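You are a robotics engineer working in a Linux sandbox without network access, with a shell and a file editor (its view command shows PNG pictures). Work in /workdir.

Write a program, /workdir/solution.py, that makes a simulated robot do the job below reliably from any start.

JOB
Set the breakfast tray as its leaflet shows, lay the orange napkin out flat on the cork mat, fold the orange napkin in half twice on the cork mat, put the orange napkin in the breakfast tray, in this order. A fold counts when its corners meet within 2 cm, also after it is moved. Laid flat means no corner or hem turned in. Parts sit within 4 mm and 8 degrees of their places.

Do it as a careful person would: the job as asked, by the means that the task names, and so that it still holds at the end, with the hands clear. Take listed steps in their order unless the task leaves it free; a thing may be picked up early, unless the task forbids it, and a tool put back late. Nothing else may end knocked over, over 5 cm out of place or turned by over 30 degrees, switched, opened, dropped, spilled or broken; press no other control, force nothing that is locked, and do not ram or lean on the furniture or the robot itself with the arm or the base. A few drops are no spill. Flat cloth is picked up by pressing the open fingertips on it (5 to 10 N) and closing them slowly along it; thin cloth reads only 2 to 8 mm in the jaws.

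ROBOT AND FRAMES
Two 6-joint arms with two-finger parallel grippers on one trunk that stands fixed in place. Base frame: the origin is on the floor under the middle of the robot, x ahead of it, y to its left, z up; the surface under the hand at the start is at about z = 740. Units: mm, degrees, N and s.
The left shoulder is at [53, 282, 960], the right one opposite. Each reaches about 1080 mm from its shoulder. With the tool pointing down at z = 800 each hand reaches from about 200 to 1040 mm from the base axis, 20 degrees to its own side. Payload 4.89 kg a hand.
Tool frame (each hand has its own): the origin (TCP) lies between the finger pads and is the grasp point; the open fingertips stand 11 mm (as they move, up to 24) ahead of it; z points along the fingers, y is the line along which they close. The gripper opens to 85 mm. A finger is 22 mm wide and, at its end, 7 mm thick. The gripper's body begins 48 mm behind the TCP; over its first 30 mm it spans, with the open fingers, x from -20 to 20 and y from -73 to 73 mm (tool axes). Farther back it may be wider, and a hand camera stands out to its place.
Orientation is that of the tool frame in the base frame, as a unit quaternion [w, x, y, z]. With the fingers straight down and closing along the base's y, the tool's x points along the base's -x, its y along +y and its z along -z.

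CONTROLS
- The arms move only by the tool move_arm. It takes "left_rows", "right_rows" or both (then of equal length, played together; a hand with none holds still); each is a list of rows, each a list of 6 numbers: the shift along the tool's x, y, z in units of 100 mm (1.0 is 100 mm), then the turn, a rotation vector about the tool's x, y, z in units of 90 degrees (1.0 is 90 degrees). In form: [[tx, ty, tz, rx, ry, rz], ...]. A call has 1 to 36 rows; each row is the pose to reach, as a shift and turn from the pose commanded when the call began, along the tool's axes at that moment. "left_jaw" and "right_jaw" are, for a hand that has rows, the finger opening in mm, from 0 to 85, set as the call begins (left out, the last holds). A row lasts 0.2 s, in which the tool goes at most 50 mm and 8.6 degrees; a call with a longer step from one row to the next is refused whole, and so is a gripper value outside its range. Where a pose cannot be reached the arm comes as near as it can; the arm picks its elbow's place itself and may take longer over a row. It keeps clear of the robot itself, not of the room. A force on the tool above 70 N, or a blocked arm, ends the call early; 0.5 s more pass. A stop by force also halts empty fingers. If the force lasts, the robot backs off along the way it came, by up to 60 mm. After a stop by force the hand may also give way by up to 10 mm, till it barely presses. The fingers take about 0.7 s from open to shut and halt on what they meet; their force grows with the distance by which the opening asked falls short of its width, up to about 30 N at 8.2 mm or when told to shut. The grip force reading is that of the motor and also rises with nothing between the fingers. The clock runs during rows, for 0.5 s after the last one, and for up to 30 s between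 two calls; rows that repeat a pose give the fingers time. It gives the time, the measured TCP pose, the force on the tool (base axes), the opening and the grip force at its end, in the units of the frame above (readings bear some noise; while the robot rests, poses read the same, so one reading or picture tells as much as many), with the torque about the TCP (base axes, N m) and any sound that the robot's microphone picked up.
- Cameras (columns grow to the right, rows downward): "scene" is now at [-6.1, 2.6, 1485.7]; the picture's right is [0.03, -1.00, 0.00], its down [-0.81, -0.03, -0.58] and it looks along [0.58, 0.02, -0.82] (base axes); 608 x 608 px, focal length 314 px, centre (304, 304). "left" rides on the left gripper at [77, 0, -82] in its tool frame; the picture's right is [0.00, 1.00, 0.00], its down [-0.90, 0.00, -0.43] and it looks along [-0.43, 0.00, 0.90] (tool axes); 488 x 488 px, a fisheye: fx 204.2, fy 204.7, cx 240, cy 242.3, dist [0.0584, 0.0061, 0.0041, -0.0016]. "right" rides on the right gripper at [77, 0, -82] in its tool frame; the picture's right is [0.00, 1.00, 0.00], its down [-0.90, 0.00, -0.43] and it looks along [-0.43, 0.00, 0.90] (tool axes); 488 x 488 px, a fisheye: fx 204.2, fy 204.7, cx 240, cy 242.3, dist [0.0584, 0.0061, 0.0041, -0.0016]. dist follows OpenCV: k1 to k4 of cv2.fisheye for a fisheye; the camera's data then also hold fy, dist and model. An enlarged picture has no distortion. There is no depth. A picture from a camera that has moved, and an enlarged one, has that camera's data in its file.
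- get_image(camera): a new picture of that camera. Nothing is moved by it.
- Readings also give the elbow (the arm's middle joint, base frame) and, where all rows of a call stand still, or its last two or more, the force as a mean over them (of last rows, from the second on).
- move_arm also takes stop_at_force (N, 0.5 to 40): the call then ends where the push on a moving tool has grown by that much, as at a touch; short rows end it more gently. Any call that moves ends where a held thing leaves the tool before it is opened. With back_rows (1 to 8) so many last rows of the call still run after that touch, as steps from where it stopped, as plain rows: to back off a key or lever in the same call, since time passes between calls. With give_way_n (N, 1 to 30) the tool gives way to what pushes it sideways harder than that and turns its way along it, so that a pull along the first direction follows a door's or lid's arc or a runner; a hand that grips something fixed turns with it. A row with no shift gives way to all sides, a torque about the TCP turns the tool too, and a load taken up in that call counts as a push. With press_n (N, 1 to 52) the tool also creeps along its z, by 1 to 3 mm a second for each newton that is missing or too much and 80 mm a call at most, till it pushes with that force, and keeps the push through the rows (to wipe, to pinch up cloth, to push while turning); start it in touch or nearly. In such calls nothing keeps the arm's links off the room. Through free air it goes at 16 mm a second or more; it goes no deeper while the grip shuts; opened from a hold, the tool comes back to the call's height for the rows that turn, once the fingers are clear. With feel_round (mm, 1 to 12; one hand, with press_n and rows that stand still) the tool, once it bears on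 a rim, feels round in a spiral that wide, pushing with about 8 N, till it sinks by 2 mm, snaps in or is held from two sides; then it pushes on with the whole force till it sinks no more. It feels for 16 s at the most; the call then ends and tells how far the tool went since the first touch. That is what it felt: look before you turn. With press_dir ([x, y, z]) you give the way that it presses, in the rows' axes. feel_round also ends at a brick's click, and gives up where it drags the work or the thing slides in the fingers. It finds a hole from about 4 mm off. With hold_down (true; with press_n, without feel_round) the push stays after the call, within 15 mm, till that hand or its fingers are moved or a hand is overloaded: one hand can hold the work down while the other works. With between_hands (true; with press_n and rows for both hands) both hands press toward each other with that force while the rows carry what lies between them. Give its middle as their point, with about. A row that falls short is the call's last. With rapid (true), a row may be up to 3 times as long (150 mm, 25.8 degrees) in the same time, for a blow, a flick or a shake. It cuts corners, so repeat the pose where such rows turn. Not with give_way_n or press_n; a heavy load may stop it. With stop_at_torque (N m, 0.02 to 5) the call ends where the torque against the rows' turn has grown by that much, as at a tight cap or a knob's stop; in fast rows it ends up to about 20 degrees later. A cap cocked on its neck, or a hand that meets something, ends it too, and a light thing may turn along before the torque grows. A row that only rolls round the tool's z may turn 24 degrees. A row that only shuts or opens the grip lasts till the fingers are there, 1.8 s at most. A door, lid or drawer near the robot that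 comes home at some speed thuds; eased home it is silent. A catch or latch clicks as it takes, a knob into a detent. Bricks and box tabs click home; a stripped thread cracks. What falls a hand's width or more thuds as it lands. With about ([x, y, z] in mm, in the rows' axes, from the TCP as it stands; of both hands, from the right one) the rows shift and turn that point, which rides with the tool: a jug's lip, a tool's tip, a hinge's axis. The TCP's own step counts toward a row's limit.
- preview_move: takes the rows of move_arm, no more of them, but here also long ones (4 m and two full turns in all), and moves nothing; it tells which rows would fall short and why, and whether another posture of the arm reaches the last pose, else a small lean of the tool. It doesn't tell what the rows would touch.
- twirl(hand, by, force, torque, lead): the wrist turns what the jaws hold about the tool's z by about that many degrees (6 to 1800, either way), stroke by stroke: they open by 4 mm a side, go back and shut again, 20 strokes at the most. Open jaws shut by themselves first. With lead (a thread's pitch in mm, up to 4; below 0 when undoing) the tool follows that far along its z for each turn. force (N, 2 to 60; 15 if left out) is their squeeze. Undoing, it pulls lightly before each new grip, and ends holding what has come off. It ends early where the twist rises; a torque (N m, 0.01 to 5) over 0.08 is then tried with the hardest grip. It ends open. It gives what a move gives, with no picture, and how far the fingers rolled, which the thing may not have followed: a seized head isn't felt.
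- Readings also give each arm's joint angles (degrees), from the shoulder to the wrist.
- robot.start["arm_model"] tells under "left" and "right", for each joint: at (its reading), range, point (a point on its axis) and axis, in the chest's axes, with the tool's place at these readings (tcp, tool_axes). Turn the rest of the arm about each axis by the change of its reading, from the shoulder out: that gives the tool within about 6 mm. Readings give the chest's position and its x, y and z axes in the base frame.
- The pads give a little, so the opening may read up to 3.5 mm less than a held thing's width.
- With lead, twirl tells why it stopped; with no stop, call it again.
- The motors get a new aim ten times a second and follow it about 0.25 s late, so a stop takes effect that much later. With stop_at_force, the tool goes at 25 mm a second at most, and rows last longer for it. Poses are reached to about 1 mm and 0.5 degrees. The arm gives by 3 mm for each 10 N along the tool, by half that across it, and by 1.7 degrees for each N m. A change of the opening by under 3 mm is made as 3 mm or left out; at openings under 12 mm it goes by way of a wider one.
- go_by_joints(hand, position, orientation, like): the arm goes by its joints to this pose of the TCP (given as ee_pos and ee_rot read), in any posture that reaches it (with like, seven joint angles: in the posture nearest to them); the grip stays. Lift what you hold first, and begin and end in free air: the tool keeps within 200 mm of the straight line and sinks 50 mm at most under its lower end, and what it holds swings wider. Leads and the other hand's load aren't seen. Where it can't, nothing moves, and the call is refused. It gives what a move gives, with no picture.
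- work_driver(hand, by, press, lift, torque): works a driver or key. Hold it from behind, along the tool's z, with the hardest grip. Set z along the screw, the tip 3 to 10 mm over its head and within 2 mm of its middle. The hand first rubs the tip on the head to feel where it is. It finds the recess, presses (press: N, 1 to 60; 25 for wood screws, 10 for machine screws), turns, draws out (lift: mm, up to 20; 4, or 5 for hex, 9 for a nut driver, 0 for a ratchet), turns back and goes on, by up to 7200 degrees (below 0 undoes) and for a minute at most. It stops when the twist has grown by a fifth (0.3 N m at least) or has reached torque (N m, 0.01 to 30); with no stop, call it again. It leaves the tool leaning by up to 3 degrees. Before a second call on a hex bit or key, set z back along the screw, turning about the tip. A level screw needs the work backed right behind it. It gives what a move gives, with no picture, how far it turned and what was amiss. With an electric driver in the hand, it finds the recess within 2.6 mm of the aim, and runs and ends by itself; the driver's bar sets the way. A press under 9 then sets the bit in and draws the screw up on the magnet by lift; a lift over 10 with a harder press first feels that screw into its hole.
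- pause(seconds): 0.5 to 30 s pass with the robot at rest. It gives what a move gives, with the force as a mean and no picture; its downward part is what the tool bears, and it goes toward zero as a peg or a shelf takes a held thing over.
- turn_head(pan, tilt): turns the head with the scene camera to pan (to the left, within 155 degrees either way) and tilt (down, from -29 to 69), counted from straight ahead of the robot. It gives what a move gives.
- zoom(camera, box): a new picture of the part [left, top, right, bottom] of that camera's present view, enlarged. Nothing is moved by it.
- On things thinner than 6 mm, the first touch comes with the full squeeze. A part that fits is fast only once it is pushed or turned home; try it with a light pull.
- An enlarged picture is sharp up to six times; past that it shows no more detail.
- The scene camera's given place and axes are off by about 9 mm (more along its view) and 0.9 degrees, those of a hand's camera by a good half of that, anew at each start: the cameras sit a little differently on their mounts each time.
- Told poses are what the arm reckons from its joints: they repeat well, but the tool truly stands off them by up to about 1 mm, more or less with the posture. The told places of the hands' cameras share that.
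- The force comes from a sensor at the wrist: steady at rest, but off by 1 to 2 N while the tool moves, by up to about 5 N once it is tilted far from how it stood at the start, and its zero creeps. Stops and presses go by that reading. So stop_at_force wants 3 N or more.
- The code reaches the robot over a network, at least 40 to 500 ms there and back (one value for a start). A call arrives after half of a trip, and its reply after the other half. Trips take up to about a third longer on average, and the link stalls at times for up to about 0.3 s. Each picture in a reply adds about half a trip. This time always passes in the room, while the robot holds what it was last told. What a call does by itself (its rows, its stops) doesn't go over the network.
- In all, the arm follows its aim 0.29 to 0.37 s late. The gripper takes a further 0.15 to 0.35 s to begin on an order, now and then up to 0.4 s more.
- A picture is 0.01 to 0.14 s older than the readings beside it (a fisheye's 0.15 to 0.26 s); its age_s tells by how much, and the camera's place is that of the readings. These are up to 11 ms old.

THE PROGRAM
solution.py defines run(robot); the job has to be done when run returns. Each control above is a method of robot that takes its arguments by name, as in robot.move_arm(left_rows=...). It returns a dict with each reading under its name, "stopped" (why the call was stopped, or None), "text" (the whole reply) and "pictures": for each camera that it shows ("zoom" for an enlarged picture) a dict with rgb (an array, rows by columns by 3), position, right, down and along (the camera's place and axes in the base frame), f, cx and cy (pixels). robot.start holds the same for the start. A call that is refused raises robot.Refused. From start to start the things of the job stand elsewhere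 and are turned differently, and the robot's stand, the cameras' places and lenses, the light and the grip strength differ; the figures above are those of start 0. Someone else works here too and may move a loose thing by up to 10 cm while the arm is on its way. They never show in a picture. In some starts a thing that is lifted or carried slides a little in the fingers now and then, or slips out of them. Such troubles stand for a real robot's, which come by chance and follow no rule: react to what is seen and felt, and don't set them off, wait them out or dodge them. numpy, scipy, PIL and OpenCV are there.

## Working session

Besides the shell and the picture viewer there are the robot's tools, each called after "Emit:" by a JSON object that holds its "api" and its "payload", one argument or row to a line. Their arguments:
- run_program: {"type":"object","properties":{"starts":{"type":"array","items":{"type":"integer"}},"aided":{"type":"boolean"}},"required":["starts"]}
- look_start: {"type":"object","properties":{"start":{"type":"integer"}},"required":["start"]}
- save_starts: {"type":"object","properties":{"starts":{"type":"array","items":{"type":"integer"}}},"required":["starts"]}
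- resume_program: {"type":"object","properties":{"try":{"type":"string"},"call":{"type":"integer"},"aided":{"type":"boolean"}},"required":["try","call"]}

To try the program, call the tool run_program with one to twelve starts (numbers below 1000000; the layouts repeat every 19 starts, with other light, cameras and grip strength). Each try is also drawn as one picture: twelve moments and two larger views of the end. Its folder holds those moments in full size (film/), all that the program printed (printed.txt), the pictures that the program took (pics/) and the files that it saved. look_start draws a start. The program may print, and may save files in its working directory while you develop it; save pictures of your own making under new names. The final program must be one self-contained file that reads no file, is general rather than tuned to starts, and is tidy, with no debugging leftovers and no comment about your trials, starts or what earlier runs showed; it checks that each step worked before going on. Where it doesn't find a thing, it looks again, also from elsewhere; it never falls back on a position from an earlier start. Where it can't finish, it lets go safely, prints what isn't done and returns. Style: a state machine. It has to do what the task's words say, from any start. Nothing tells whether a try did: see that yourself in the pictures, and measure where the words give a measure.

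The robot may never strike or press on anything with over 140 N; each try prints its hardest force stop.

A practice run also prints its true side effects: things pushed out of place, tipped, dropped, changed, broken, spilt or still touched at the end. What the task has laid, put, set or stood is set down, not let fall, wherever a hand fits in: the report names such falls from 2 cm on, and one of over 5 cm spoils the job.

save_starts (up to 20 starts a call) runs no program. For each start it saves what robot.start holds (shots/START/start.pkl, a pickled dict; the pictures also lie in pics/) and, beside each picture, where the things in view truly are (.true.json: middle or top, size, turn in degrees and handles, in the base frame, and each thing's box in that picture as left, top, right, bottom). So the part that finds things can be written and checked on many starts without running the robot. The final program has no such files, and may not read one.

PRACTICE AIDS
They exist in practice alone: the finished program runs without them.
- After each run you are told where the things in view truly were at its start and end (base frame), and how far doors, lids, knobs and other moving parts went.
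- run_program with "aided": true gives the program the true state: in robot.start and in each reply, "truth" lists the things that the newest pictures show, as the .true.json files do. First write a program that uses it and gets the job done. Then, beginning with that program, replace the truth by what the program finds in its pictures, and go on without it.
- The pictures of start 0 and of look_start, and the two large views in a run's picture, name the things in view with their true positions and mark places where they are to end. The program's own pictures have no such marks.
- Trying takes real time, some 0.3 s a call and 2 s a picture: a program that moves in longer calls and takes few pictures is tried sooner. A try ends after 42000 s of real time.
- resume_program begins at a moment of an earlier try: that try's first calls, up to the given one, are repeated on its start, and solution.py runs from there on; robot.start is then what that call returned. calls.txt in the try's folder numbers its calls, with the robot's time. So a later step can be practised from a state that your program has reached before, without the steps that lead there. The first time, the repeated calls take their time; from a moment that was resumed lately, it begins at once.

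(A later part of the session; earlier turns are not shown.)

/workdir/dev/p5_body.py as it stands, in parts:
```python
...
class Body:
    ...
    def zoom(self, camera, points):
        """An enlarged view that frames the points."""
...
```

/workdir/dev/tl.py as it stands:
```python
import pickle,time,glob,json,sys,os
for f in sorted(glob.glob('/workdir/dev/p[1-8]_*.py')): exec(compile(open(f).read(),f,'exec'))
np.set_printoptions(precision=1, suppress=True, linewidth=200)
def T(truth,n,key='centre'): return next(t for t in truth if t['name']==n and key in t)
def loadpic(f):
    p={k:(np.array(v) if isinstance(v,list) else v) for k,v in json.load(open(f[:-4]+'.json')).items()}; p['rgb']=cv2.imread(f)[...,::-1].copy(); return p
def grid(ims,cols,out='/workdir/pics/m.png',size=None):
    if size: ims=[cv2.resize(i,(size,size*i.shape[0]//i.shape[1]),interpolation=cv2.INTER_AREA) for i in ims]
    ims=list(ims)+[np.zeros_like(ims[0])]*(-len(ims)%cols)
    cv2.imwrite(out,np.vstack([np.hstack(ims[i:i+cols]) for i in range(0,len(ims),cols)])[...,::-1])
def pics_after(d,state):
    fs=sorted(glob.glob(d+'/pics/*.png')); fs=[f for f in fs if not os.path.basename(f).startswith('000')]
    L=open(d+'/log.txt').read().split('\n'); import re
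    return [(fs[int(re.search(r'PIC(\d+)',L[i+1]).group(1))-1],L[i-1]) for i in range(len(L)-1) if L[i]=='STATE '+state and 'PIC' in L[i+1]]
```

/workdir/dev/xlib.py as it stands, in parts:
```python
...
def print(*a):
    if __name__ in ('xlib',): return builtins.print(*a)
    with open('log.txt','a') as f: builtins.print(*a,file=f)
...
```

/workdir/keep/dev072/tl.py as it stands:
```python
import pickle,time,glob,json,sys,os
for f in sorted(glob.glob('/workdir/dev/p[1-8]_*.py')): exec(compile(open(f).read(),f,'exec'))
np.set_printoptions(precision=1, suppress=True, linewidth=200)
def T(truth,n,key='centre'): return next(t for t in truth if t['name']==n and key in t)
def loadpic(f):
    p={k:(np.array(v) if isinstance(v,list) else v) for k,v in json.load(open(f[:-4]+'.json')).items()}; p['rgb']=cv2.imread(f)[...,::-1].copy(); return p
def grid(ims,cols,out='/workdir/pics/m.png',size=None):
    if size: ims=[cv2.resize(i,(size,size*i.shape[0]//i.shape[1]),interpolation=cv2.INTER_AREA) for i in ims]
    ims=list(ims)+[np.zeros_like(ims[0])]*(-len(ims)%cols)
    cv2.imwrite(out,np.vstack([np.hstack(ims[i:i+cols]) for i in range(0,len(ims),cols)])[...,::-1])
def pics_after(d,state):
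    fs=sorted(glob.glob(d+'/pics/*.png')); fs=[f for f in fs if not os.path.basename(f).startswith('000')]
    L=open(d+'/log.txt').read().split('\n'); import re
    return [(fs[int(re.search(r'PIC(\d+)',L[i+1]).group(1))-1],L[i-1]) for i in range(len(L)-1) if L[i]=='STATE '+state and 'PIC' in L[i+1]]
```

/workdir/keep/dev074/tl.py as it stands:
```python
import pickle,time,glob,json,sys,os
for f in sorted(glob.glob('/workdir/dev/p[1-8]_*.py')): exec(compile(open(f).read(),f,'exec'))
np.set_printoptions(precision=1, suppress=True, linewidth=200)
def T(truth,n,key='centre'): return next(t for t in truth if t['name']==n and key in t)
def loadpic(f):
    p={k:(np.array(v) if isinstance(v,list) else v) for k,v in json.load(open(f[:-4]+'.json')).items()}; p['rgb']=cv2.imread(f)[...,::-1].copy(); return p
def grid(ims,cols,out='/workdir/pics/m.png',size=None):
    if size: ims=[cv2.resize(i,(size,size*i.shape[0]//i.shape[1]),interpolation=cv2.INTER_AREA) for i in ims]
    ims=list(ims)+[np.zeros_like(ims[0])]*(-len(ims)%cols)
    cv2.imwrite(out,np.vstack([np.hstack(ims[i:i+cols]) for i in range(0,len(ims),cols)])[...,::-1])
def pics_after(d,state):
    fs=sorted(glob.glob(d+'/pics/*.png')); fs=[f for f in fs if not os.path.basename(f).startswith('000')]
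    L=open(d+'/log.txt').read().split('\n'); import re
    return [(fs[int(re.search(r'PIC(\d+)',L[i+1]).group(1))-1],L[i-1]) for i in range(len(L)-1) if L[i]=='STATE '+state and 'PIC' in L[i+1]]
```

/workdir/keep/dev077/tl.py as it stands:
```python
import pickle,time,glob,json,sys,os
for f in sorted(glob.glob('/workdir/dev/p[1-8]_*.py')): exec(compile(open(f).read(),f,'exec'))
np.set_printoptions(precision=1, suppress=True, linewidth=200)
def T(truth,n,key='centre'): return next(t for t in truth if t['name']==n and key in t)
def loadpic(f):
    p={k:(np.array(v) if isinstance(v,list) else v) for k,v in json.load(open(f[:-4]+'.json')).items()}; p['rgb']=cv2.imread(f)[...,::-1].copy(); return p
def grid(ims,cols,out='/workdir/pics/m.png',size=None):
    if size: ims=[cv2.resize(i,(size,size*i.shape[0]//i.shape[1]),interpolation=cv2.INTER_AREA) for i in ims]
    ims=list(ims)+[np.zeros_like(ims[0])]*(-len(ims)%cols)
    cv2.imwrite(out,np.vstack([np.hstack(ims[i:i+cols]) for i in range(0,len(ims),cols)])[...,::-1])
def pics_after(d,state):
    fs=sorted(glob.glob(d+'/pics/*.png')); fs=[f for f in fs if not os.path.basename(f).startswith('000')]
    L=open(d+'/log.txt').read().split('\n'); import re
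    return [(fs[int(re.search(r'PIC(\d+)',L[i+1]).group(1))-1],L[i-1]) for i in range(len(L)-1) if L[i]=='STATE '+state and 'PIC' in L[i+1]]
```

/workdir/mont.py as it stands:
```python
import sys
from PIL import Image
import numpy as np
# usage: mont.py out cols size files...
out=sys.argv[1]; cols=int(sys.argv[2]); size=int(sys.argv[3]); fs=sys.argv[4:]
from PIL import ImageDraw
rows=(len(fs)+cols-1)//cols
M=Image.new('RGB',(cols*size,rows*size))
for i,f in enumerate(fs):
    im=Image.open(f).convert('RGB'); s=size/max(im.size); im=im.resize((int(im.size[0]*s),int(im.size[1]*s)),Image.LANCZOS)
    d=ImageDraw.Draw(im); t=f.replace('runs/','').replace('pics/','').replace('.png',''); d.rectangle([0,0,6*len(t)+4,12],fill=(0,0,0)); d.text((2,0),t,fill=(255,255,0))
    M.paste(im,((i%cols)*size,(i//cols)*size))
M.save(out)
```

Emit:
{"api": "run_program", "payload": {
  "starts": [194,195,196,197,198,199,200,201,202,203,204,205]
}}

```text
start 194: the program ran to its end; ended at 697 s after 310 calls; force stops 0; side effects: none; picture: runs/077_start194/film.png
truly, at the start (base frame, mm): egg cup middle [506.0, -329.0, 763.0], turned -80.0 degrees; boiled egg middle [517.0, -405.0, 771.0], turned -71.0 degrees; salt pot middle [478.0, -104.0, 768.0], turned 72.0 degrees; pepper pot middle [605.0, -482.0, 768.0], turned 123.0 degrees; little jam jar middle [509.0, -222.0, 762.0], turned -91.0 degrees; orange napkin middle [658.0, 467.0, 762.0], its own corners [[655.0, 504.0, 741.0], [620.0, 389.0, 741.0], [645.0, 458.0, 795.0], [721.0, 575.0, 741.0]], 23% lying open; cork mat top [663.0, 125.0, 743.0], turned -90.0 degrees; breakfast tray top [688.0, -220.0, 746.0], turned -90.0 degrees; breakfast tray middle [688.0, -260.0, 752.0], turned -90.0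 degrees; egg ring middle [517.0, -405.0, 746.0], turned -71.0 degrees; breakfast tray leaflet middle [961.0, -266.0, 873.0], turned -96.0 degrees
truly, at the end (base frame, mm): egg cup middle [767.0, -379.0, 769.0], turned -77.0 degrees; boiled egg middle [766.0, -379.0, 797.0], turned -75.0 degrees; salt pot middle [655.0, -380.0, 774.0], turned 73.0 degrees; pepper pot middle [602.0, -379.0, 774.0], turned 123.0 degrees; little jam jar middle [709.0, -380.0, 768.0], turned -91.0 degrees; orange napkin middle [685.0, -227.0, 749.0], its own corners [[630.0, -141.0, 749.0], [638.0, -146.0, 747.0], [639.0, -145.0, 747.0], [630.0, -145.0, 752.0]], 26% lying open; cork mat top [663.0, 125.0, 743.0], turned -90.0 degrees; breakfast tray top [687.0, -220.0, 746.0], turned -90.0 degrees; rack post middle [613.0, 870.0, 872.0], turned -90.0 degrees; egg ring middle [517.0, -404.0, 746.0], turned -72.0 degrees; brownie middle [588.0, -812.0, 762.0], turned -87.0 degrees

start 195: the program ran to its end; ended at 566 s after 292 calls; force stops 0; side effects: none; picture: runs/077_start195/film.png
truly, at the start (base frame, mm): egg cup middle [665.0, -596.0, 763.0], turned -92.0 degrees; boiled egg middle [548.0, -504.0, 771.0], turned -95.0 degrees; salt pot middle [573.0, -223.0, 768.0], turned 11.0 degrees; pepper pot middle [561.0, -444.0, 768.0], turned 94.0 degrees; little jam jar middle [560.0, -346.0, 762.0], turned -82.0 degrees; orange napkin middle [691.0, 333.0, 762.0], its own corners [[673.0, 370.0, 742.0], [653.0, 260.0, 742.0], [642.0, 349.0, 786.0], [725.0, 425.0, 741.0]], 18% lying open; cork mat top [713.0, 25.0, 743.0], turned -90.0 degrees; breakfast tray top [738.0, -320.0, 746.0], turned -90.0 degrees; egg ring middle [548.0, -504.0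, 746.0], turned -95.0 degrees; breakfast tray middle [738.0, -360.0, 752.0], turned -90.0 degrees
truly, at the end (base frame, mm): egg cup middle [818.0, -479.0, 769.0], turned -92.0 degrees; boiled egg middle [818.0, -479.0, 797.0], turned -125.0 degrees; salt pot middle [707.0, -479.0, 774.0], turned 11.0 degrees; pepper pot middle [654.0, -479.0, 774.0], turned 94.0 degrees; little jam jar middle [760.0, -479.0, 768.0], turned -81.0 degrees; orange napkin middle [719.0, -329.0, 749.0], its own corners [[652.0, -256.0, 749.0], [653.0, -253.0, 748.0], [658.0, -254.0, 748.0], [659.0, -255.0, 747.0]], 26% lying open; cork mat top [713.0, 25.0, 743.0], turned -90.0 degrees; breakfast tray top [737.0, -320.0, 746.0], turned -90.0 degrees; rack post middle [593.0, 770.0, 872.0], turned -90.0 degrees; rack post middle [663.0, 770.0, 872.0], turned -90.0 degrees; egg ring middle [548.0, -504.0, 746.0], turned -95.0 degrees; rack post middle [733.0, 770.0, 872.0], turned -90.0 degrees

start 196: the program ran to its end; ended at 618 s after 315 calls; force stops 0; side effects: none; picture: runs/077_start196/film.png
truly, at the start (base frame, mm): egg cup middle [621.0, -342.0, 763.0], turned 27.0 degrees; boiled egg middle [601.0, -432.0, 771.0], turned -120.0 degrees; salt pot middle [612.0, -111.0, 768.0], turned -59.0 degrees; pepper pot middle [629.0, -175.0, 768.0], turned 30.0 degrees; little jam jar middle [602.0, -254.0, 762.0], turned -90.0 degrees; orange napkin middle [739.0, 422.0, 762.0], its own corners [[727.0, 463.0, 741.0], [718.0, 347.0, 740.0], [724.0, 442.0, 770.0], [795.0, 525.0, 741.0]], 20% lying open; cork mat top [763.0, 125.0, 743.0], turned -90.0 degrees; breakfast tray top [788.0, -220.0, 746.0], turned -90.0 degrees; egg ring middle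 [601.0, -432.0, 746.0], turned -120.0 degrees; breakfast tray middle [788.0, -260.0, 752.0], turned -90.0 degrees
truly, at the end (base frame, mm): egg cup middle [869.0, -380.0, 769.0], turned 26.0 degrees; boiled egg middle [869.0, -380.0, 797.0], turned -120.0 degrees; salt pot middle [757.0, -379.0, 774.0], turned -59.0 degrees; pepper pot middle [704.0, -380.0, 774.0], turned 30.0 degrees; little jam jar middle [811.0, -380.0, 768.0], turned -89.0 degrees; orange napkin middle [785.0, -210.0, 750.0], its own corners [[738.0, -118.0, 747.0], [740.0, -121.0, 753.0], [747.0, -122.0, 753.0], [752.0, -130.0, 759.0]], 27% lying open; cork mat top [763.0, 125.0, 743.0], turned -90.0 degrees; breakfast tray top [788.0, -220.0, 746.0], turned -90.0 degrees; egg ring middle [601.0, -432.0, 746.0], turned -120.0 degrees; rack post middle [643.0, 870.0, 872.0], turned -90.0 degrees

start 197: the program ran to its end; ended at 857 s after 439 calls; force stops 0; side effects: none; picture: runs/077_start197/film.png
truly, at the start (base frame, mm): egg cup middle [556.0, -425.0, 763.0], turned -90.0 degrees; boiled egg middle [548.0, -316.0, 767.0], turned 102.0 degrees; salt pot middle [523.0, -228.0, 768.0], turned -170.0 degrees; pepper pot middle [577.0, -231.0, 768.0], turned 34.0 degrees; little jam jar middle [612.0, -628.0, 762.0], turned -178.0 degrees; orange napkin middle [715.0, 349.0, 760.0], its own corners [[705.0, 367.0, 741.0], [676.0, 255.0, 743.0], [681.0, 329.0, 787.0], [772.0, 451.0, 741.0]], 22% lying open; cork mat top [713.0, 25.0, 743.0], turned -90.0 degrees; breakfast tray top [738.0, -320.0, 746.0], turned -90.0 degrees; egg ring middle [556.0, -502.0, 746.0], turned -90.0 degrees; breakfast tray middle [738.0, -360.0, 752.0], turned -90.0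 degrees
truly, at the end (base frame, mm): egg cup middle [818.0, -480.0, 769.0], turned -86.0 degrees; boiled egg middle [818.0, -480.0, 797.0], turned 105.0 degrees; salt pot middle [706.0, -481.0, 774.0], turned -170.0 degrees; pepper pot middle [654.0, -479.0, 774.0], turned 34.0 degrees; little jam jar middle [761.0, -480.0, 768.0], turned -174.0 degrees; orange napkin middle [727.0, -329.0, 749.0], its own corners [[679.0, -246.0, 748.0], [677.0, -249.0, 756.0], [677.0, -246.0, 754.0], [678.0, -246.0, 752.0]], 25% lying open; cork mat top [713.0, 25.0, 743.0], turned -90.0 degrees; breakfast tray top [737.0, -320.0, 746.0], turned -90.0 degrees; rack post middle [593.0, 770.0, 872.0], turned -90.0 degrees; rack post middle [663.0, 770.0, 872.0], turned -90.0 degrees; egg ring middle [556.0, -502.0, 746.0], turned -90.0 degrees; rack post middle [733.0, 770.0, 872.0], turned -90.0 degrees

start 198: the program ran to its end; ended at 544 s after 287 calls; force stops 0; side effects: none; picture: runs/077_start198/film.png
truly, at the start (base frame, mm): egg cup middle [521.0, -323.0, 763.0], turned -87.0 degrees; boiled egg middle [601.0, -479.0, 767.0], turned 123.0 degrees; salt pot middle [511.0, -108.0, 768.0], turned 158.0 degrees; pepper pot middle [503.0, -185.0, 768.0], turned -158.0 degrees; little jam jar middle [469.0, -261.0, 762.0], turned 179.0 degrees; orange napkin middle [659.0, 465.0, 761.0], its own corners [[627.0, 489.0, 742.0], [659.0, 382.0, 741.0], [742.0, 444.0, 750.0], [662.0, 570.0, 741.0]], 22% lying open; cork mat top [663.0, 125.0, 743.0], turned -90.0 degrees; breakfast tray top [688.0, -220.0, 746.0], turned -90.0 degrees; breakfast tray middle [688.0, -260.0, 752.0], turned -90.0 degrees; egg ring middle [506.0, -402.0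, 746.0], turned -90.0 degrees; breakfast tray leaflet middle [1007.0, -173.0, 873.0], turned -88.0 degrees
truly, at the end (base frame, mm): egg cup middle [768.0, -379.0, 769.0], turned -100.0 degrees; boiled egg middle [768.0, -379.0, 797.0], turned 122.0 degrees; salt pot middle [656.0, -379.0, 774.0], turned 162.0 degrees; pepper pot middle [603.0, -379.0, 774.0], turned -157.0 degrees; little jam jar middle [710.0, -379.0, 768.0], turned 179.0 degrees; orange napkin middle [689.0, -222.0, 749.0], its own corners [[644.0, -137.0, 747.0], [646.0, -136.0, 747.0], [643.0, -133.0, 748.0], [643.0, -136.0, 749.0]], 25% lying open; cork mat top [663.0, 125.0, 743.0], turned -90.0 degrees; breakfast tray top [688.0, -220.0, 746.0], turned -90.0 degrees; rack post middle [543.0, 870.0, 872.0], turned -90.0 degrees; egg ring middle [506.0, -402.0, 746.0], turned -90.0 degrees; rack post middle [613.0, 870.0, 872.0], turned -90.0 degrees; brownie middle [588.0, -812.0, 762.0], turned -87.0 degrees

start 199: the program ran to its end; ended at 744 s after 337 calls; force stops 0; side effects: none; picture: runs/077_start199/film.png
truly, at the start (base frame, mm): egg cup middle [645.0, -372.0, 763.0], turned -8.0 degrees; boiled egg middle [673.0, -514.0, 767.0], turned -106.0 degrees; salt pot middle [653.0, -188.0, 768.0], turned 72.0 degrees; pepper pot middle [760.0, -527.0, 768.0], turned 44.0 degrees; little jam jar middle [667.0, -300.0, 762.0], turned 73.0 degrees; orange napkin middle [785.0, 367.0, 763.0], its own corners [[781.0, 395.0, 741.0], [769.0, 280.0, 742.0], [754.0, 336.0, 786.0], [818.0, 465.0, 741.0]], 19% lying open; cork mat top [813.0, 75.0, 743.0], turned -90.0 degrees; breakfast tray top [838.0, -270.0, 746.0], turned -90.0 degrees; egg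 ring middle [656.0, -452.0, 746.0], turned -90.0 degrees; breakfast tray middle [838.0, -310.0, 752.0], turned -90.0 degrees
truly, at the end (base frame, mm): egg cup middle [916.0, -429.0, 769.0], turned -18.0 degrees; boiled egg middle [916.0, -429.0, 797.0], turned -106.0 degrees; salt pot middle [805.0, -428.0, 774.0], turned 72.0 degrees; pepper pot middle [752.0, -428.0, 774.0], turned 43.0 degrees; little jam jar middle [859.0, -428.0, 768.0], turned 73.0 degrees; orange napkin middle [813.0, -282.0, 749.0], its own corners [[749.0, -206.0, 756.0], [749.0, -213.0, 746.0], [748.0, -207.0, 747.0], [748.0, -204.0, 750.0]], 26% lying open; cork mat top [813.0, 75.0, 743.0], turned -90.0 degrees; breakfast tray top [837.0, -270.0, 746.0], turned -90.0 degrees; rack post middle [693.0, 820.0, 872.0], turned -90.0 degrees

start 200: the program ran to its end; ended at 1754 s after 787 calls; force stops 2, the hardest at 106 N; side effects: none; picture: runs/077_start200/film.png
truly, at the start (base frame, mm): egg cup middle [304.0, -320.0, 763.0], turned -86.0 degrees; boiled egg middle [357.0, -513.0, 767.0], turned -100.0 degrees; salt pot middle [276.0, -90.0, 768.0], turned -67.0 degrees; pepper pot middle [273.0, -212.0, 768.0], turned 132.0 degrees; little jam jar middle [332.0, -235.0, 762.0], turned -95.0 degrees; orange napkin middle [419.0, 458.0, 762.0], its own corners [[398.0, 476.0, 741.0], [432.0, 374.0, 743.0], [368.0, 499.0, 754.0], [419.0, 560.0, 741.0]], 17% lying open; cork mat top [463.0, 125.0, 743.0], turned -90.0 degrees; breakfast tray top [488.0, -220.0, 746.0], turned -90.0 degrees; breakfast tray middle [488.0, -260.0, 752.0], turned -90.0 degrees; breakfast tray leaflet middle [796.0, -89.0, 873.0], turned -82.0 degrees; egg ring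 middle [306.0, -402.0, 746.0], turned -90.0 degrees
truly, at the end (base frame, mm): egg cup middle [567.0, -380.0, 769.0], turned -86.0 degrees; boiled egg middle [567.0, -380.0, 798.0], turned -100.0 degrees; salt pot middle [454.0, -380.0, 774.0], turned -66.0 degrees; pepper pot middle [402.0, -379.0, 774.0], turned 133.0 degrees; little jam jar middle [509.0, -380.0, 768.0], turned -96.0 degrees; orange napkin middle [478.0, -217.0, 750.0], its own corners [[469.0, -122.0, 752.0], [468.0, -120.0, 757.0], [475.0, -128.0, 770.0], [467.0, -124.0, 751.0]], 26% lying open; cork mat top [463.0, 125.0, 743.0], turned -90.0 degrees; breakfast tray top [486.0, -220.0, 746.0], turned -90.0 degrees; rack post middle [553.0, 870.0, 872.0], turned -90.0 degrees; lemon square middle [488.0, -812.0, 762.0], turned -92.0 degrees; brownie middle [388.0, -812.0, 762.0], turned -87.0 degrees; egg ring middle [306.0, -402.0, 746.0], turned -90.0 degrees

start 201: the program ran to its end; ended at 1686 s after 735 calls; force stops 0; side effects: none; picture: runs/077_start201/film.png
truly, at the start (base frame, mm): egg cup middle [750.0, -419.0, 763.0], turned -77.0 degrees; boiled egg middle [676.0, -278.0, 767.0], turned -47.0 degrees; salt pot middle [633.0, -56.0, 768.0], turned -101.0 degrees; pepper pot middle [627.0, -119.0, 768.0], turned -100.0 degrees; little jam jar middle [645.0, -185.0, 762.0], turned -13.0 degrees; orange napkin middle [843.0, 475.0, 759.0], its own corners [[812.0, 479.0, 743.0], [851.0, 385.0, 742.0], [792.0, 528.0, 764.0], [805.0, 546.0, 741.0]], 20% lying open; cork mat top [813.0, 175.0, 743.0], turned -90.0 degrees; breakfast tray top [838.0, -170.0, 746.0], turned -90.0 degrees; egg ring middle [656.0, -352.0, 746.0], turned -90.0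 degrees; breakfast tray middle [838.0, -210.0, 752.0], turned -90.0 degrees; breakfast tray leaflet middle [1103.0, -239.0, 873.0], turned -94.0 degrees
truly, at the end (base frame, mm): egg cup middle [917.0, -329.0, 769.0], turned -29.0 degrees; boiled egg middle [917.0, -329.0, 797.0], turned -48.0 degrees; salt pot middle [805.0, -329.0, 774.0], turned -131.0 degrees; pepper pot middle [751.0, -329.0, 774.0], turned -100.0 degrees; little jam jar middle [859.0, -328.0, 768.0], turned -3.0 degrees; orange napkin middle [818.0, -182.0, 749.0], its own corners [[757.0, -107.0, 747.0], [780.0, -139.0, 749.0], [751.0, -108.0, 754.0], [752.0, -106.0, 753.0]], 26% lying open; cork mat top [813.0, 175.0, 743.0], turned -90.0 degrees; breakfast tray top [836.0, -170.0, 746.0], turned -90.0 degrees

start 202: the program ran to its end; ended at 658 s after 324 calls; force stops 0; side effects: none; picture: runs/077_start202/film.png
truly, at the start (base frame, mm): egg cup middle [635.0, -317.0, 763.0], turned -136.0 degrees; boiled egg middle [649.0, -491.0, 767.0], turned 72.0 degrees; salt pot middle [673.0, -117.0, 768.0], turned -19.0 degrees; pepper pot middle [612.0, -147.0, 768.0], turned 69.0 degrees; little jam jar middle [676.0, -193.0, 762.0], turned -30.0 degrees; orange napkin middle [791.0, 414.0, 759.0], its own corners [[752.0, 440.0, 741.0], [763.0, 333.0, 743.0], [877.0, 357.0, 750.0], [798.0, 519.0, 741.0]], 27% lying open; cork mat top [813.0, 125.0, 743.0], turned -90.0 degrees; breakfast tray top [838.0, -220.0, 746.0], turned -90.0 degrees; egg ring middle [656.0, -402.0, 746.0], turned -90.0 degrees; breakfast tray middle [838.0, -260.0, 752.0], turned -90.0 degrees
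truly, at the end (base frame, mm): egg cup middle [918.0, -379.0, 769.0], turned -135.0 degrees; boiled egg middle [918.0, -379.0, 797.0], turned 72.0 degrees; salt pot middle [808.0, -379.0, 774.0], turned -19.0 degrees; pepper pot middle [754.0, -379.0, 774.0], turned 70.0 degrees; little jam jar middle [862.0, -379.0, 768.0], turned -30.0 degrees; orange napkin middle [825.0, -230.0, 749.0], its own corners [[765.0, -154.0, 751.0], [766.0, -158.0, 756.0], [768.0, -151.0, 747.0], [767.0, -150.0, 751.0]], 26% lying open; cork mat top [813.0, 125.0, 743.0], turned -90.0 degrees; breakfast tray top [838.0, -220.0, 746.0], turned -90.0 degrees

start 203: the program ran to its end; ended at 692 s after 350 calls; force stops 0; side effects: none; picture: runs/077_start203/film.png
truly, at the start (base frame, mm): egg cup middle [676.0, -323.0, 763.0], turned -90.0 degrees; boiled egg middle [697.0, -496.0, 767.0], turned 25.0 degrees; salt pot middle [614.0, -178.0, 768.0], turned -75.0 degrees; pepper pot middle [650.0, -85.0, 768.0], turned -9.0 degrees; little jam jar middle [674.0, -253.0, 762.0], turned -64.0 degrees; orange napkin middle [879.0, 426.0, 762.0], its own corners [[844.0, 438.0, 743.0], [888.0, 346.0, 742.0], [842.0, 396.0, 780.0], [839.0, 506.0, 741.0]], 18% lying open; cork mat top [813.0, 125.0, 743.0], turned -90.0 degrees; breakfast tray top [838.0, -220.0, 746.0], turned -90.0 degrees; egg ring middle [656.0, -402.0, 746.0], turned -90.0 degrees; breakfast tray middle [838.0, -260.0, 752.0], turned -90.0 degrees
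truly, at the end (base frame, mm): egg cup middle [918.0, -380.0, 769.0], turned -133.0 degrees; boiled egg middle [918.0, -379.0, 797.0], turned 120.0 degrees; salt pot middle [807.0, -379.0, 774.0], turned -76.0 degrees; pepper pot middle [754.0, -379.0, 774.0], turned -9.0 degrees; little jam jar middle [861.0, -380.0, 768.0], turned -64.0 degrees; orange napkin middle [837.0, -215.0, 749.0], its own corners [[797.0, -123.0, 747.0], [799.0, -124.0, 748.0], [794.0, -126.0, 748.0], [797.0, -127.0, 750.0]], 26% lying open; cork mat top [813.0, 125.0, 743.0], turned -90.0 degrees; breakfast tray top [838.0, -220.0, 746.0], turned -90.0 degrees

start 204: the program ran to its end; ended at 477 s after 261 calls; force stops 1, the hardest at 115 N; side effects: none; picture: runs/077_start204/film.png
truly, at the start (base frame, mm): egg cup middle [248.0, -669.0, 763.0], turned -108.0 degrees; boiled egg middle [295.0, -572.0, 767.0], turned 139.0 degrees; salt pot middle [380.0, -494.0, 768.0], turned -135.0 degrees; pepper pot middle [352.0, -542.0, 768.0], turned -121.0 degrees; little jam jar middle [320.0, -634.0, 762.0], turned -144.0 degrees; orange napkin middle [854.0, -250.0, 763.0], its own corners [[865.0, -211.0, 741.0], [785.0, -297.0, 743.0], [850.0, -216.0, 767.0], [958.0, -195.0, 741.0]], 20% lying open; cork mat top [663.0, -486.0, 743.0], turned -135.0 degrees; egg ring middle [180.0, -748.0, 746.0], turned -135.0 degrees; breakfast tray middle [409.0, -776.0, 752.0], turned -135.0 degrees; lemon square middle [18.0, -1167.0, 762.0], turned -137.0 degrees; brownie middle [-52.0, -1096.0, 762.0], turned -132.0 degrees; breakfast tray leaflet middle [596.0, -1009.0, 873.0], turned -132.0 degrees; cooling board middle [-47.0, -1162.0, 745.0], turned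 -135.0 degrees
truly, at the end (base frame, mm): egg cup middle [327.0, -1062.0, 769.0], turned -126.0 degrees; boiled egg middle [327.0, -1062.0, 797.0], turned 101.0 degrees; salt pot middle [376.0, -478.0, 756.0], turned -164.0 degrees; pepper pot middle [352.0, -542.0, 768.0], turned -121.0 degrees; little jam jar middle [301.0, -1011.0, 768.0], turned -161.0 degrees; orange napkin middle [854.0, -250.0, 763.0], its own corners [[865.0, -211.0, 741.0], [785.0, -297.0, 743.0], [850.0, -216.0, 767.0], [958.0, -195.0, 741.0]], 20% lying open; cork mat top [663.0, -486.0, 743.0], turned -135.0 degrees; breakfast tray top [431.0, -917.0, 746.0], turned -153.0 degrees; egg ring middle [180.0, -748.0, 746.0], turned -135.0 degrees; breakfast tray middle [395.0, -936.0, 752.0], turned -153.0 degrees
truly, parts that move: small pizza box left front ear turns from 90 (shut) to 0 (open) degrees: -0 at the start, -0 to -0 on the way, -0 at the end; small pizza box inner wall turns from 90 (shut) to 0 (open) degrees: 0 at the start, 0 to 0 on the way, 0 at the end; small pizza box wall top turns from 90 (shut) to 0 (open) degrees: -0 at the start, -0 to -0 on the way, -0 at the end
Stopped: could not lay out the fallen salt pot. Not done: set the tray, lay the napkin out flat, fold the napkin twice, put the napkin in the tray.

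start 205: the program ran to its end; ended at 760 s after 312 calls; force stops 0; side effects: none; picture: runs/077_start205/film.png
truly, at the start (base frame, mm): egg cup middle [500.0, -469.0, 763.0], turned -94.0 degrees; boiled egg middle [536.0, -650.0, 767.0], turned -106.0 degrees; salt pot middle [523.0, -261.0, 768.0], turned -31.0 degrees; pepper pot middle [501.0, -324.0, 768.0], turned 58.0 degrees; little jam jar middle [512.0, -405.0, 762.0], turned -91.0 degrees; orange napkin middle [691.0, 272.0, 760.0], its own corners [[650.0, 294.0, 742.0], [703.0, 197.0, 743.0], [687.0, 369.0, 761.0], [646.0, 352.0, 741.0]], 19% lying open; cork mat top [663.0, -25.0, 743.0], turned -90.0 degrees; breakfast tray top [688.0, -370.0, 746.0], turned -90.0 degrees; egg ring middle [506.0, -552.0, 746.0], turned -90.0 degrees; breakfast tray middle [688.0, -410.0, 752.0], turned -90.0 degrees
truly, at the end (base frame, mm): egg cup middle [768.0, -529.0, 769.0], turned -136.0 degrees; boiled egg middle [768.0, -529.0, 797.0], turned -106.0 degrees; salt pot middle [657.0, -529.0, 774.0], turned -32.0 degrees; pepper pot middle [604.0, -529.0, 774.0], turned 58.0 degrees; little jam jar middle [712.0, -529.0, 768.0], turned -91.0 degrees; orange napkin middle [684.0, -372.0, 749.0], its own corners [[637.0, -285.0, 747.0], [640.0, -287.0, 756.0], [637.0, -288.0, 757.0], [639.0, -288.0, 758.0]], 25% lying open; cork mat top [663.0, -25.0, 743.0], turned -90.0 degrees; breakfast tray top [688.0, -370.0, 746.0], turned -90.0 degrees; rack post middle [683.0, 720.0, 872.0], turned -90.0 degrees; egg ring middle [506.0, -552.0, 746.0], turned -90.0 degrees; rack post middle [753.0, 720.0, 872.0], turned -90.0 degrees
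```

```bash
cd /workdir; python3 dev/ua.py 077
```

```text
194 23 23 35 54 48 62 49 79 65 100 50 27 27 25
195 19 19 25 39 58 59 69 102 102 53 28 28 25
196 21 22 32 48 48 77 77 75 108 109 109 55 30 30 28
197 22 22 24 51 33 32 27 40 51 74 75 99 99 50 26 26 26
198 21 21 30 41 58 59 97 97 50 26 26 25
199 20 20 45 39 58 45 61 61 98 78 78 102 52 27 27 29
200 18 18 18 20 45 49 54 37 51 55 62 59 100 72 79 70 104 54 27 26 39 30 20 25 36 40 60 62 64 97 78 77 71 103 103 103 54 29 28 44 62 67 68 103 104 53 28 28 25
201 19 19 17 18 39 33 33 27 43 39 47 41 43 61 43 30 38 45 46 69 69 67 100 99 78 78 72 102 102 82 82 69 102 102 102 80 79 73 101 103 52 28 28 27
202 28 28 27 23 56 73 75 69 105 105 53 29 29 27
203 18 18 26 37 58 59 67 99 100 100 51 27 27 28
204 
205 19 19 25 42 66 66 67 96 98 98 49 27 27 26
```

View /workdir/pics/m.png

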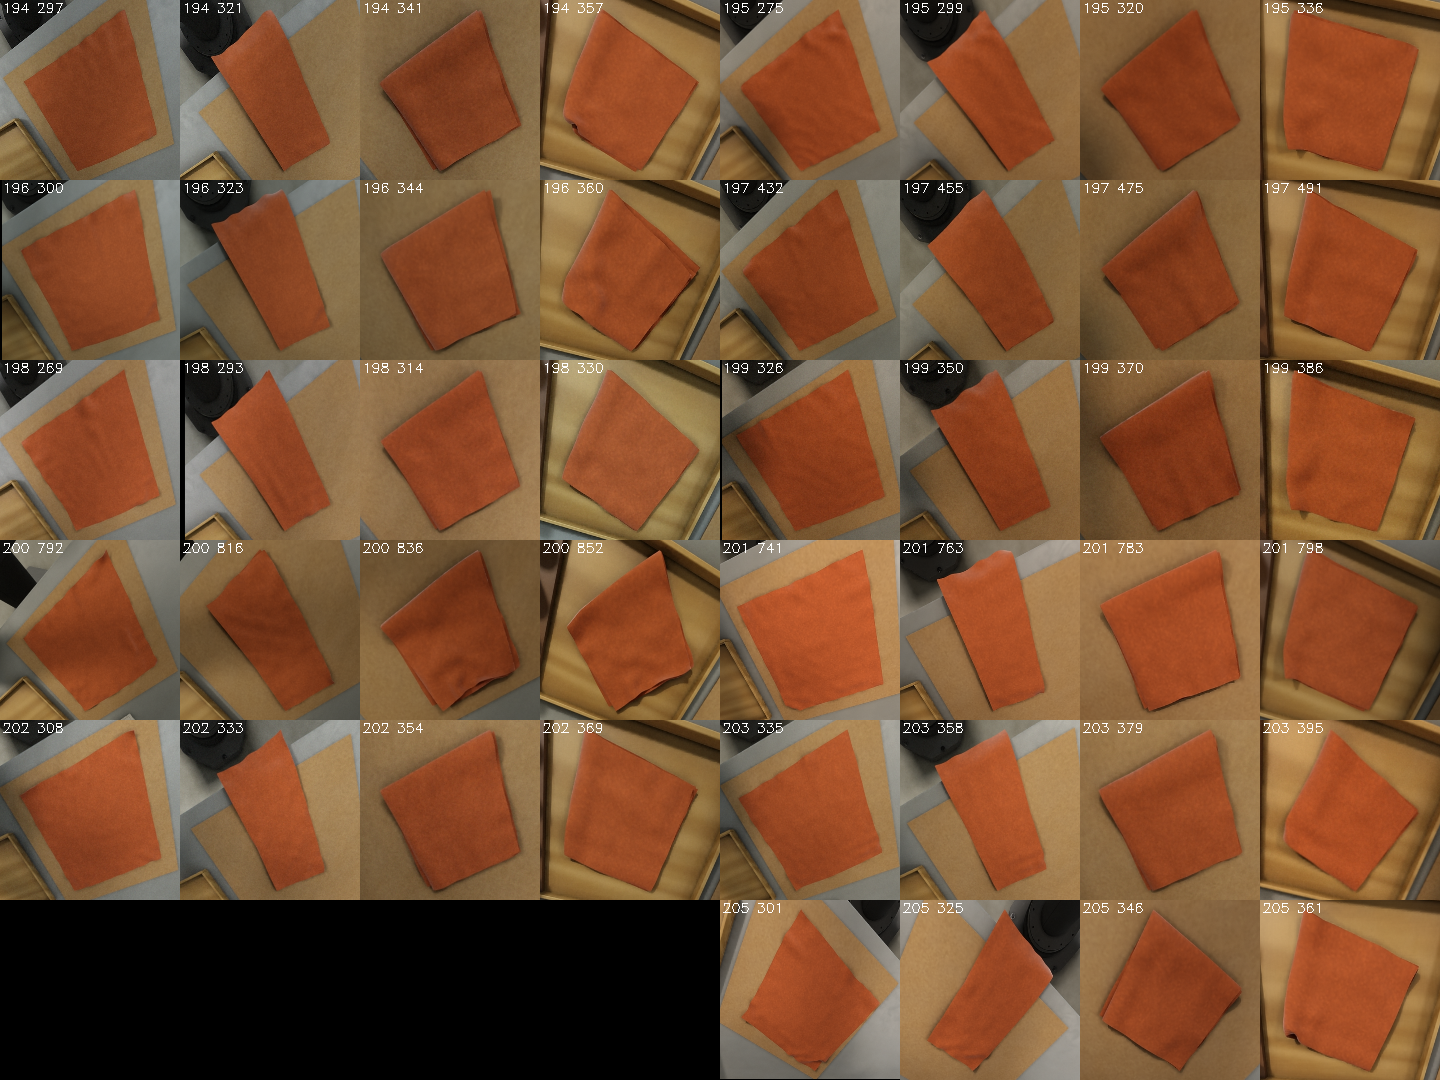

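```bash
cd /workdir; cat runs/077_start204/printed.txt; python3 - <<'E'
import glob,json,os
for f in sorted(glob.glob('/workdir/runs/077_start204/pics/*zoom.json')):
    j=json.load(open(f)); print(os.path.basename(f)[:3],[int(x) for x in j['position']],end='; ')
E
python3 mont.py pics/m.png 8 170 $(ls runs/077_start204/pics/*zoom.png | sed -n 9,56p)
```

```text
Stopped: could not lay out the fallen salt pot. Not done: set the tray, lay the napkin out flat, fold the napkin twice, put the napkin in the tray.
006 [393, -714, 1130]; 008 [533, -182, 1141]; 011 [634, -226, 992]; 012 [435, -488, 990]; 014 [603, -196, 951]; 015 [436, -487, 951]; 018 [643, -245, 990]; 019 [435, -487, 990]; 022 [359, -726, 1100]; 023 [359, -726, 1100]; 025 [247, -668, 960]; 028 [198, -618, 945]; 036 [378, -805, 894]; 039 [331, -867, 909]; 057 [333, -866, 963]; 060 [294, -571, 961]; 062 [244, -547, 952]; 070 [389, -815, 901]; 074 [341, -877, 940]; 080 [341, -878, 975]; 083 [321, -633, 961]; 085 [265, -578, 937]; 093 [373, -801, 886]; 096 [285, -820, 901]; 108 [285, -819, 961]; 110 [561, -444, 961]; 113 [302, -723, 961]; 115 [379, -492, 959]; 117 [359, -419, 941]; 125 [373, -800, 889]; 133 [288, -819, 1129]; 135 [534, -182, 1140]; 138 [634, -224, 991]; 139 [435, -485, 990]; 141 [608, -199, 951]; 142 [436, -486, 951]; 144 [648, -248, 991]; 145 [437, -485, 990]; 148 [362, -872, 1100]; 149 [362, -872, 1100]; 150 [362, -872, 1100]; 151 [362, -872, 1100]; 152 [362, -872, 1100]; 153 [362, -872, 1100]; 154 [362, -872, 1100]; 155 [362, -872, 1100]; 156 [362, -872, 1100]; 159 [236, -931, 960]; 161 [290, -1040, 960]; 163 [253, -838, 1061]; 164 [253, -838, 1061]; 165 [253, -838, 1061]; 166 [253, -838, 1061]; 167 [253, -838, 1061]; 168 [253, -838, 1061]; 169 [253, -838, 1061]; 170 [253, -838, 1061]; 171 [253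, -838, 1061]; 174 [682, -898, 983]; 176 [183, -1233, 962]; 178 [462, -797, 958]; 181 [473, -759, 1060]; 182 [473, -759, 1060]; 183 [473, -759, 1060]; 184 [473, -759, 1060]; 185 [473, -759, 1060]; 186 [473, -759, 1060]; 187 [473, -759, 1060]; 188 [473, -759, 1060]; 189 [473, -759, 1060]; 192 [289, -1043, 961]; 194 [267, -902, 960]; 196 [504, -777, 961]; 198 [428, -1059, 960]; 200 [363, -873, 1102]; 201 [363, -873, 1102]; 202 [363, -873, 1102]; 204 [363, -873, 1102]; 205 [363, -873, 1102]; 206 [363, -873, 1102]; 207 [363, -873, 1102]; 208 [363, -873, 1102]; 209 [363, -873, 1102]; 211 [289, -1040, 961]; 214 [238, -930, 960]; 216 [277, -899, 961]; 218 [313, -1093, 961]; 220 [254, -838, 1060]; 221 [254, -838, 1060]; 222 [254, -838, 1060]; 223 [254, -838, 1060]; 224 [254, -838, 1060]; 225 [254, -838, 1060]; 226 [254, -838, 1060]; 227 [254, -838, 1060]; 228 [254, -838, 1060]; 231 [224, -930, 961]; 233 [347, -1033, 960]; 235 [278, -900, 960]; 237 [265, -1074, 960]; 245 [245, -1069, 960]; 253 [229, -1054, 960]; 261 [219, -1046, 960]; 269 [213, -1038, 960]; 276 [207, -1034, 960]; 284 [205, -1031, 960]; 291 [201, -1027, 960]; 299 [199, -1026, 960]; 
```

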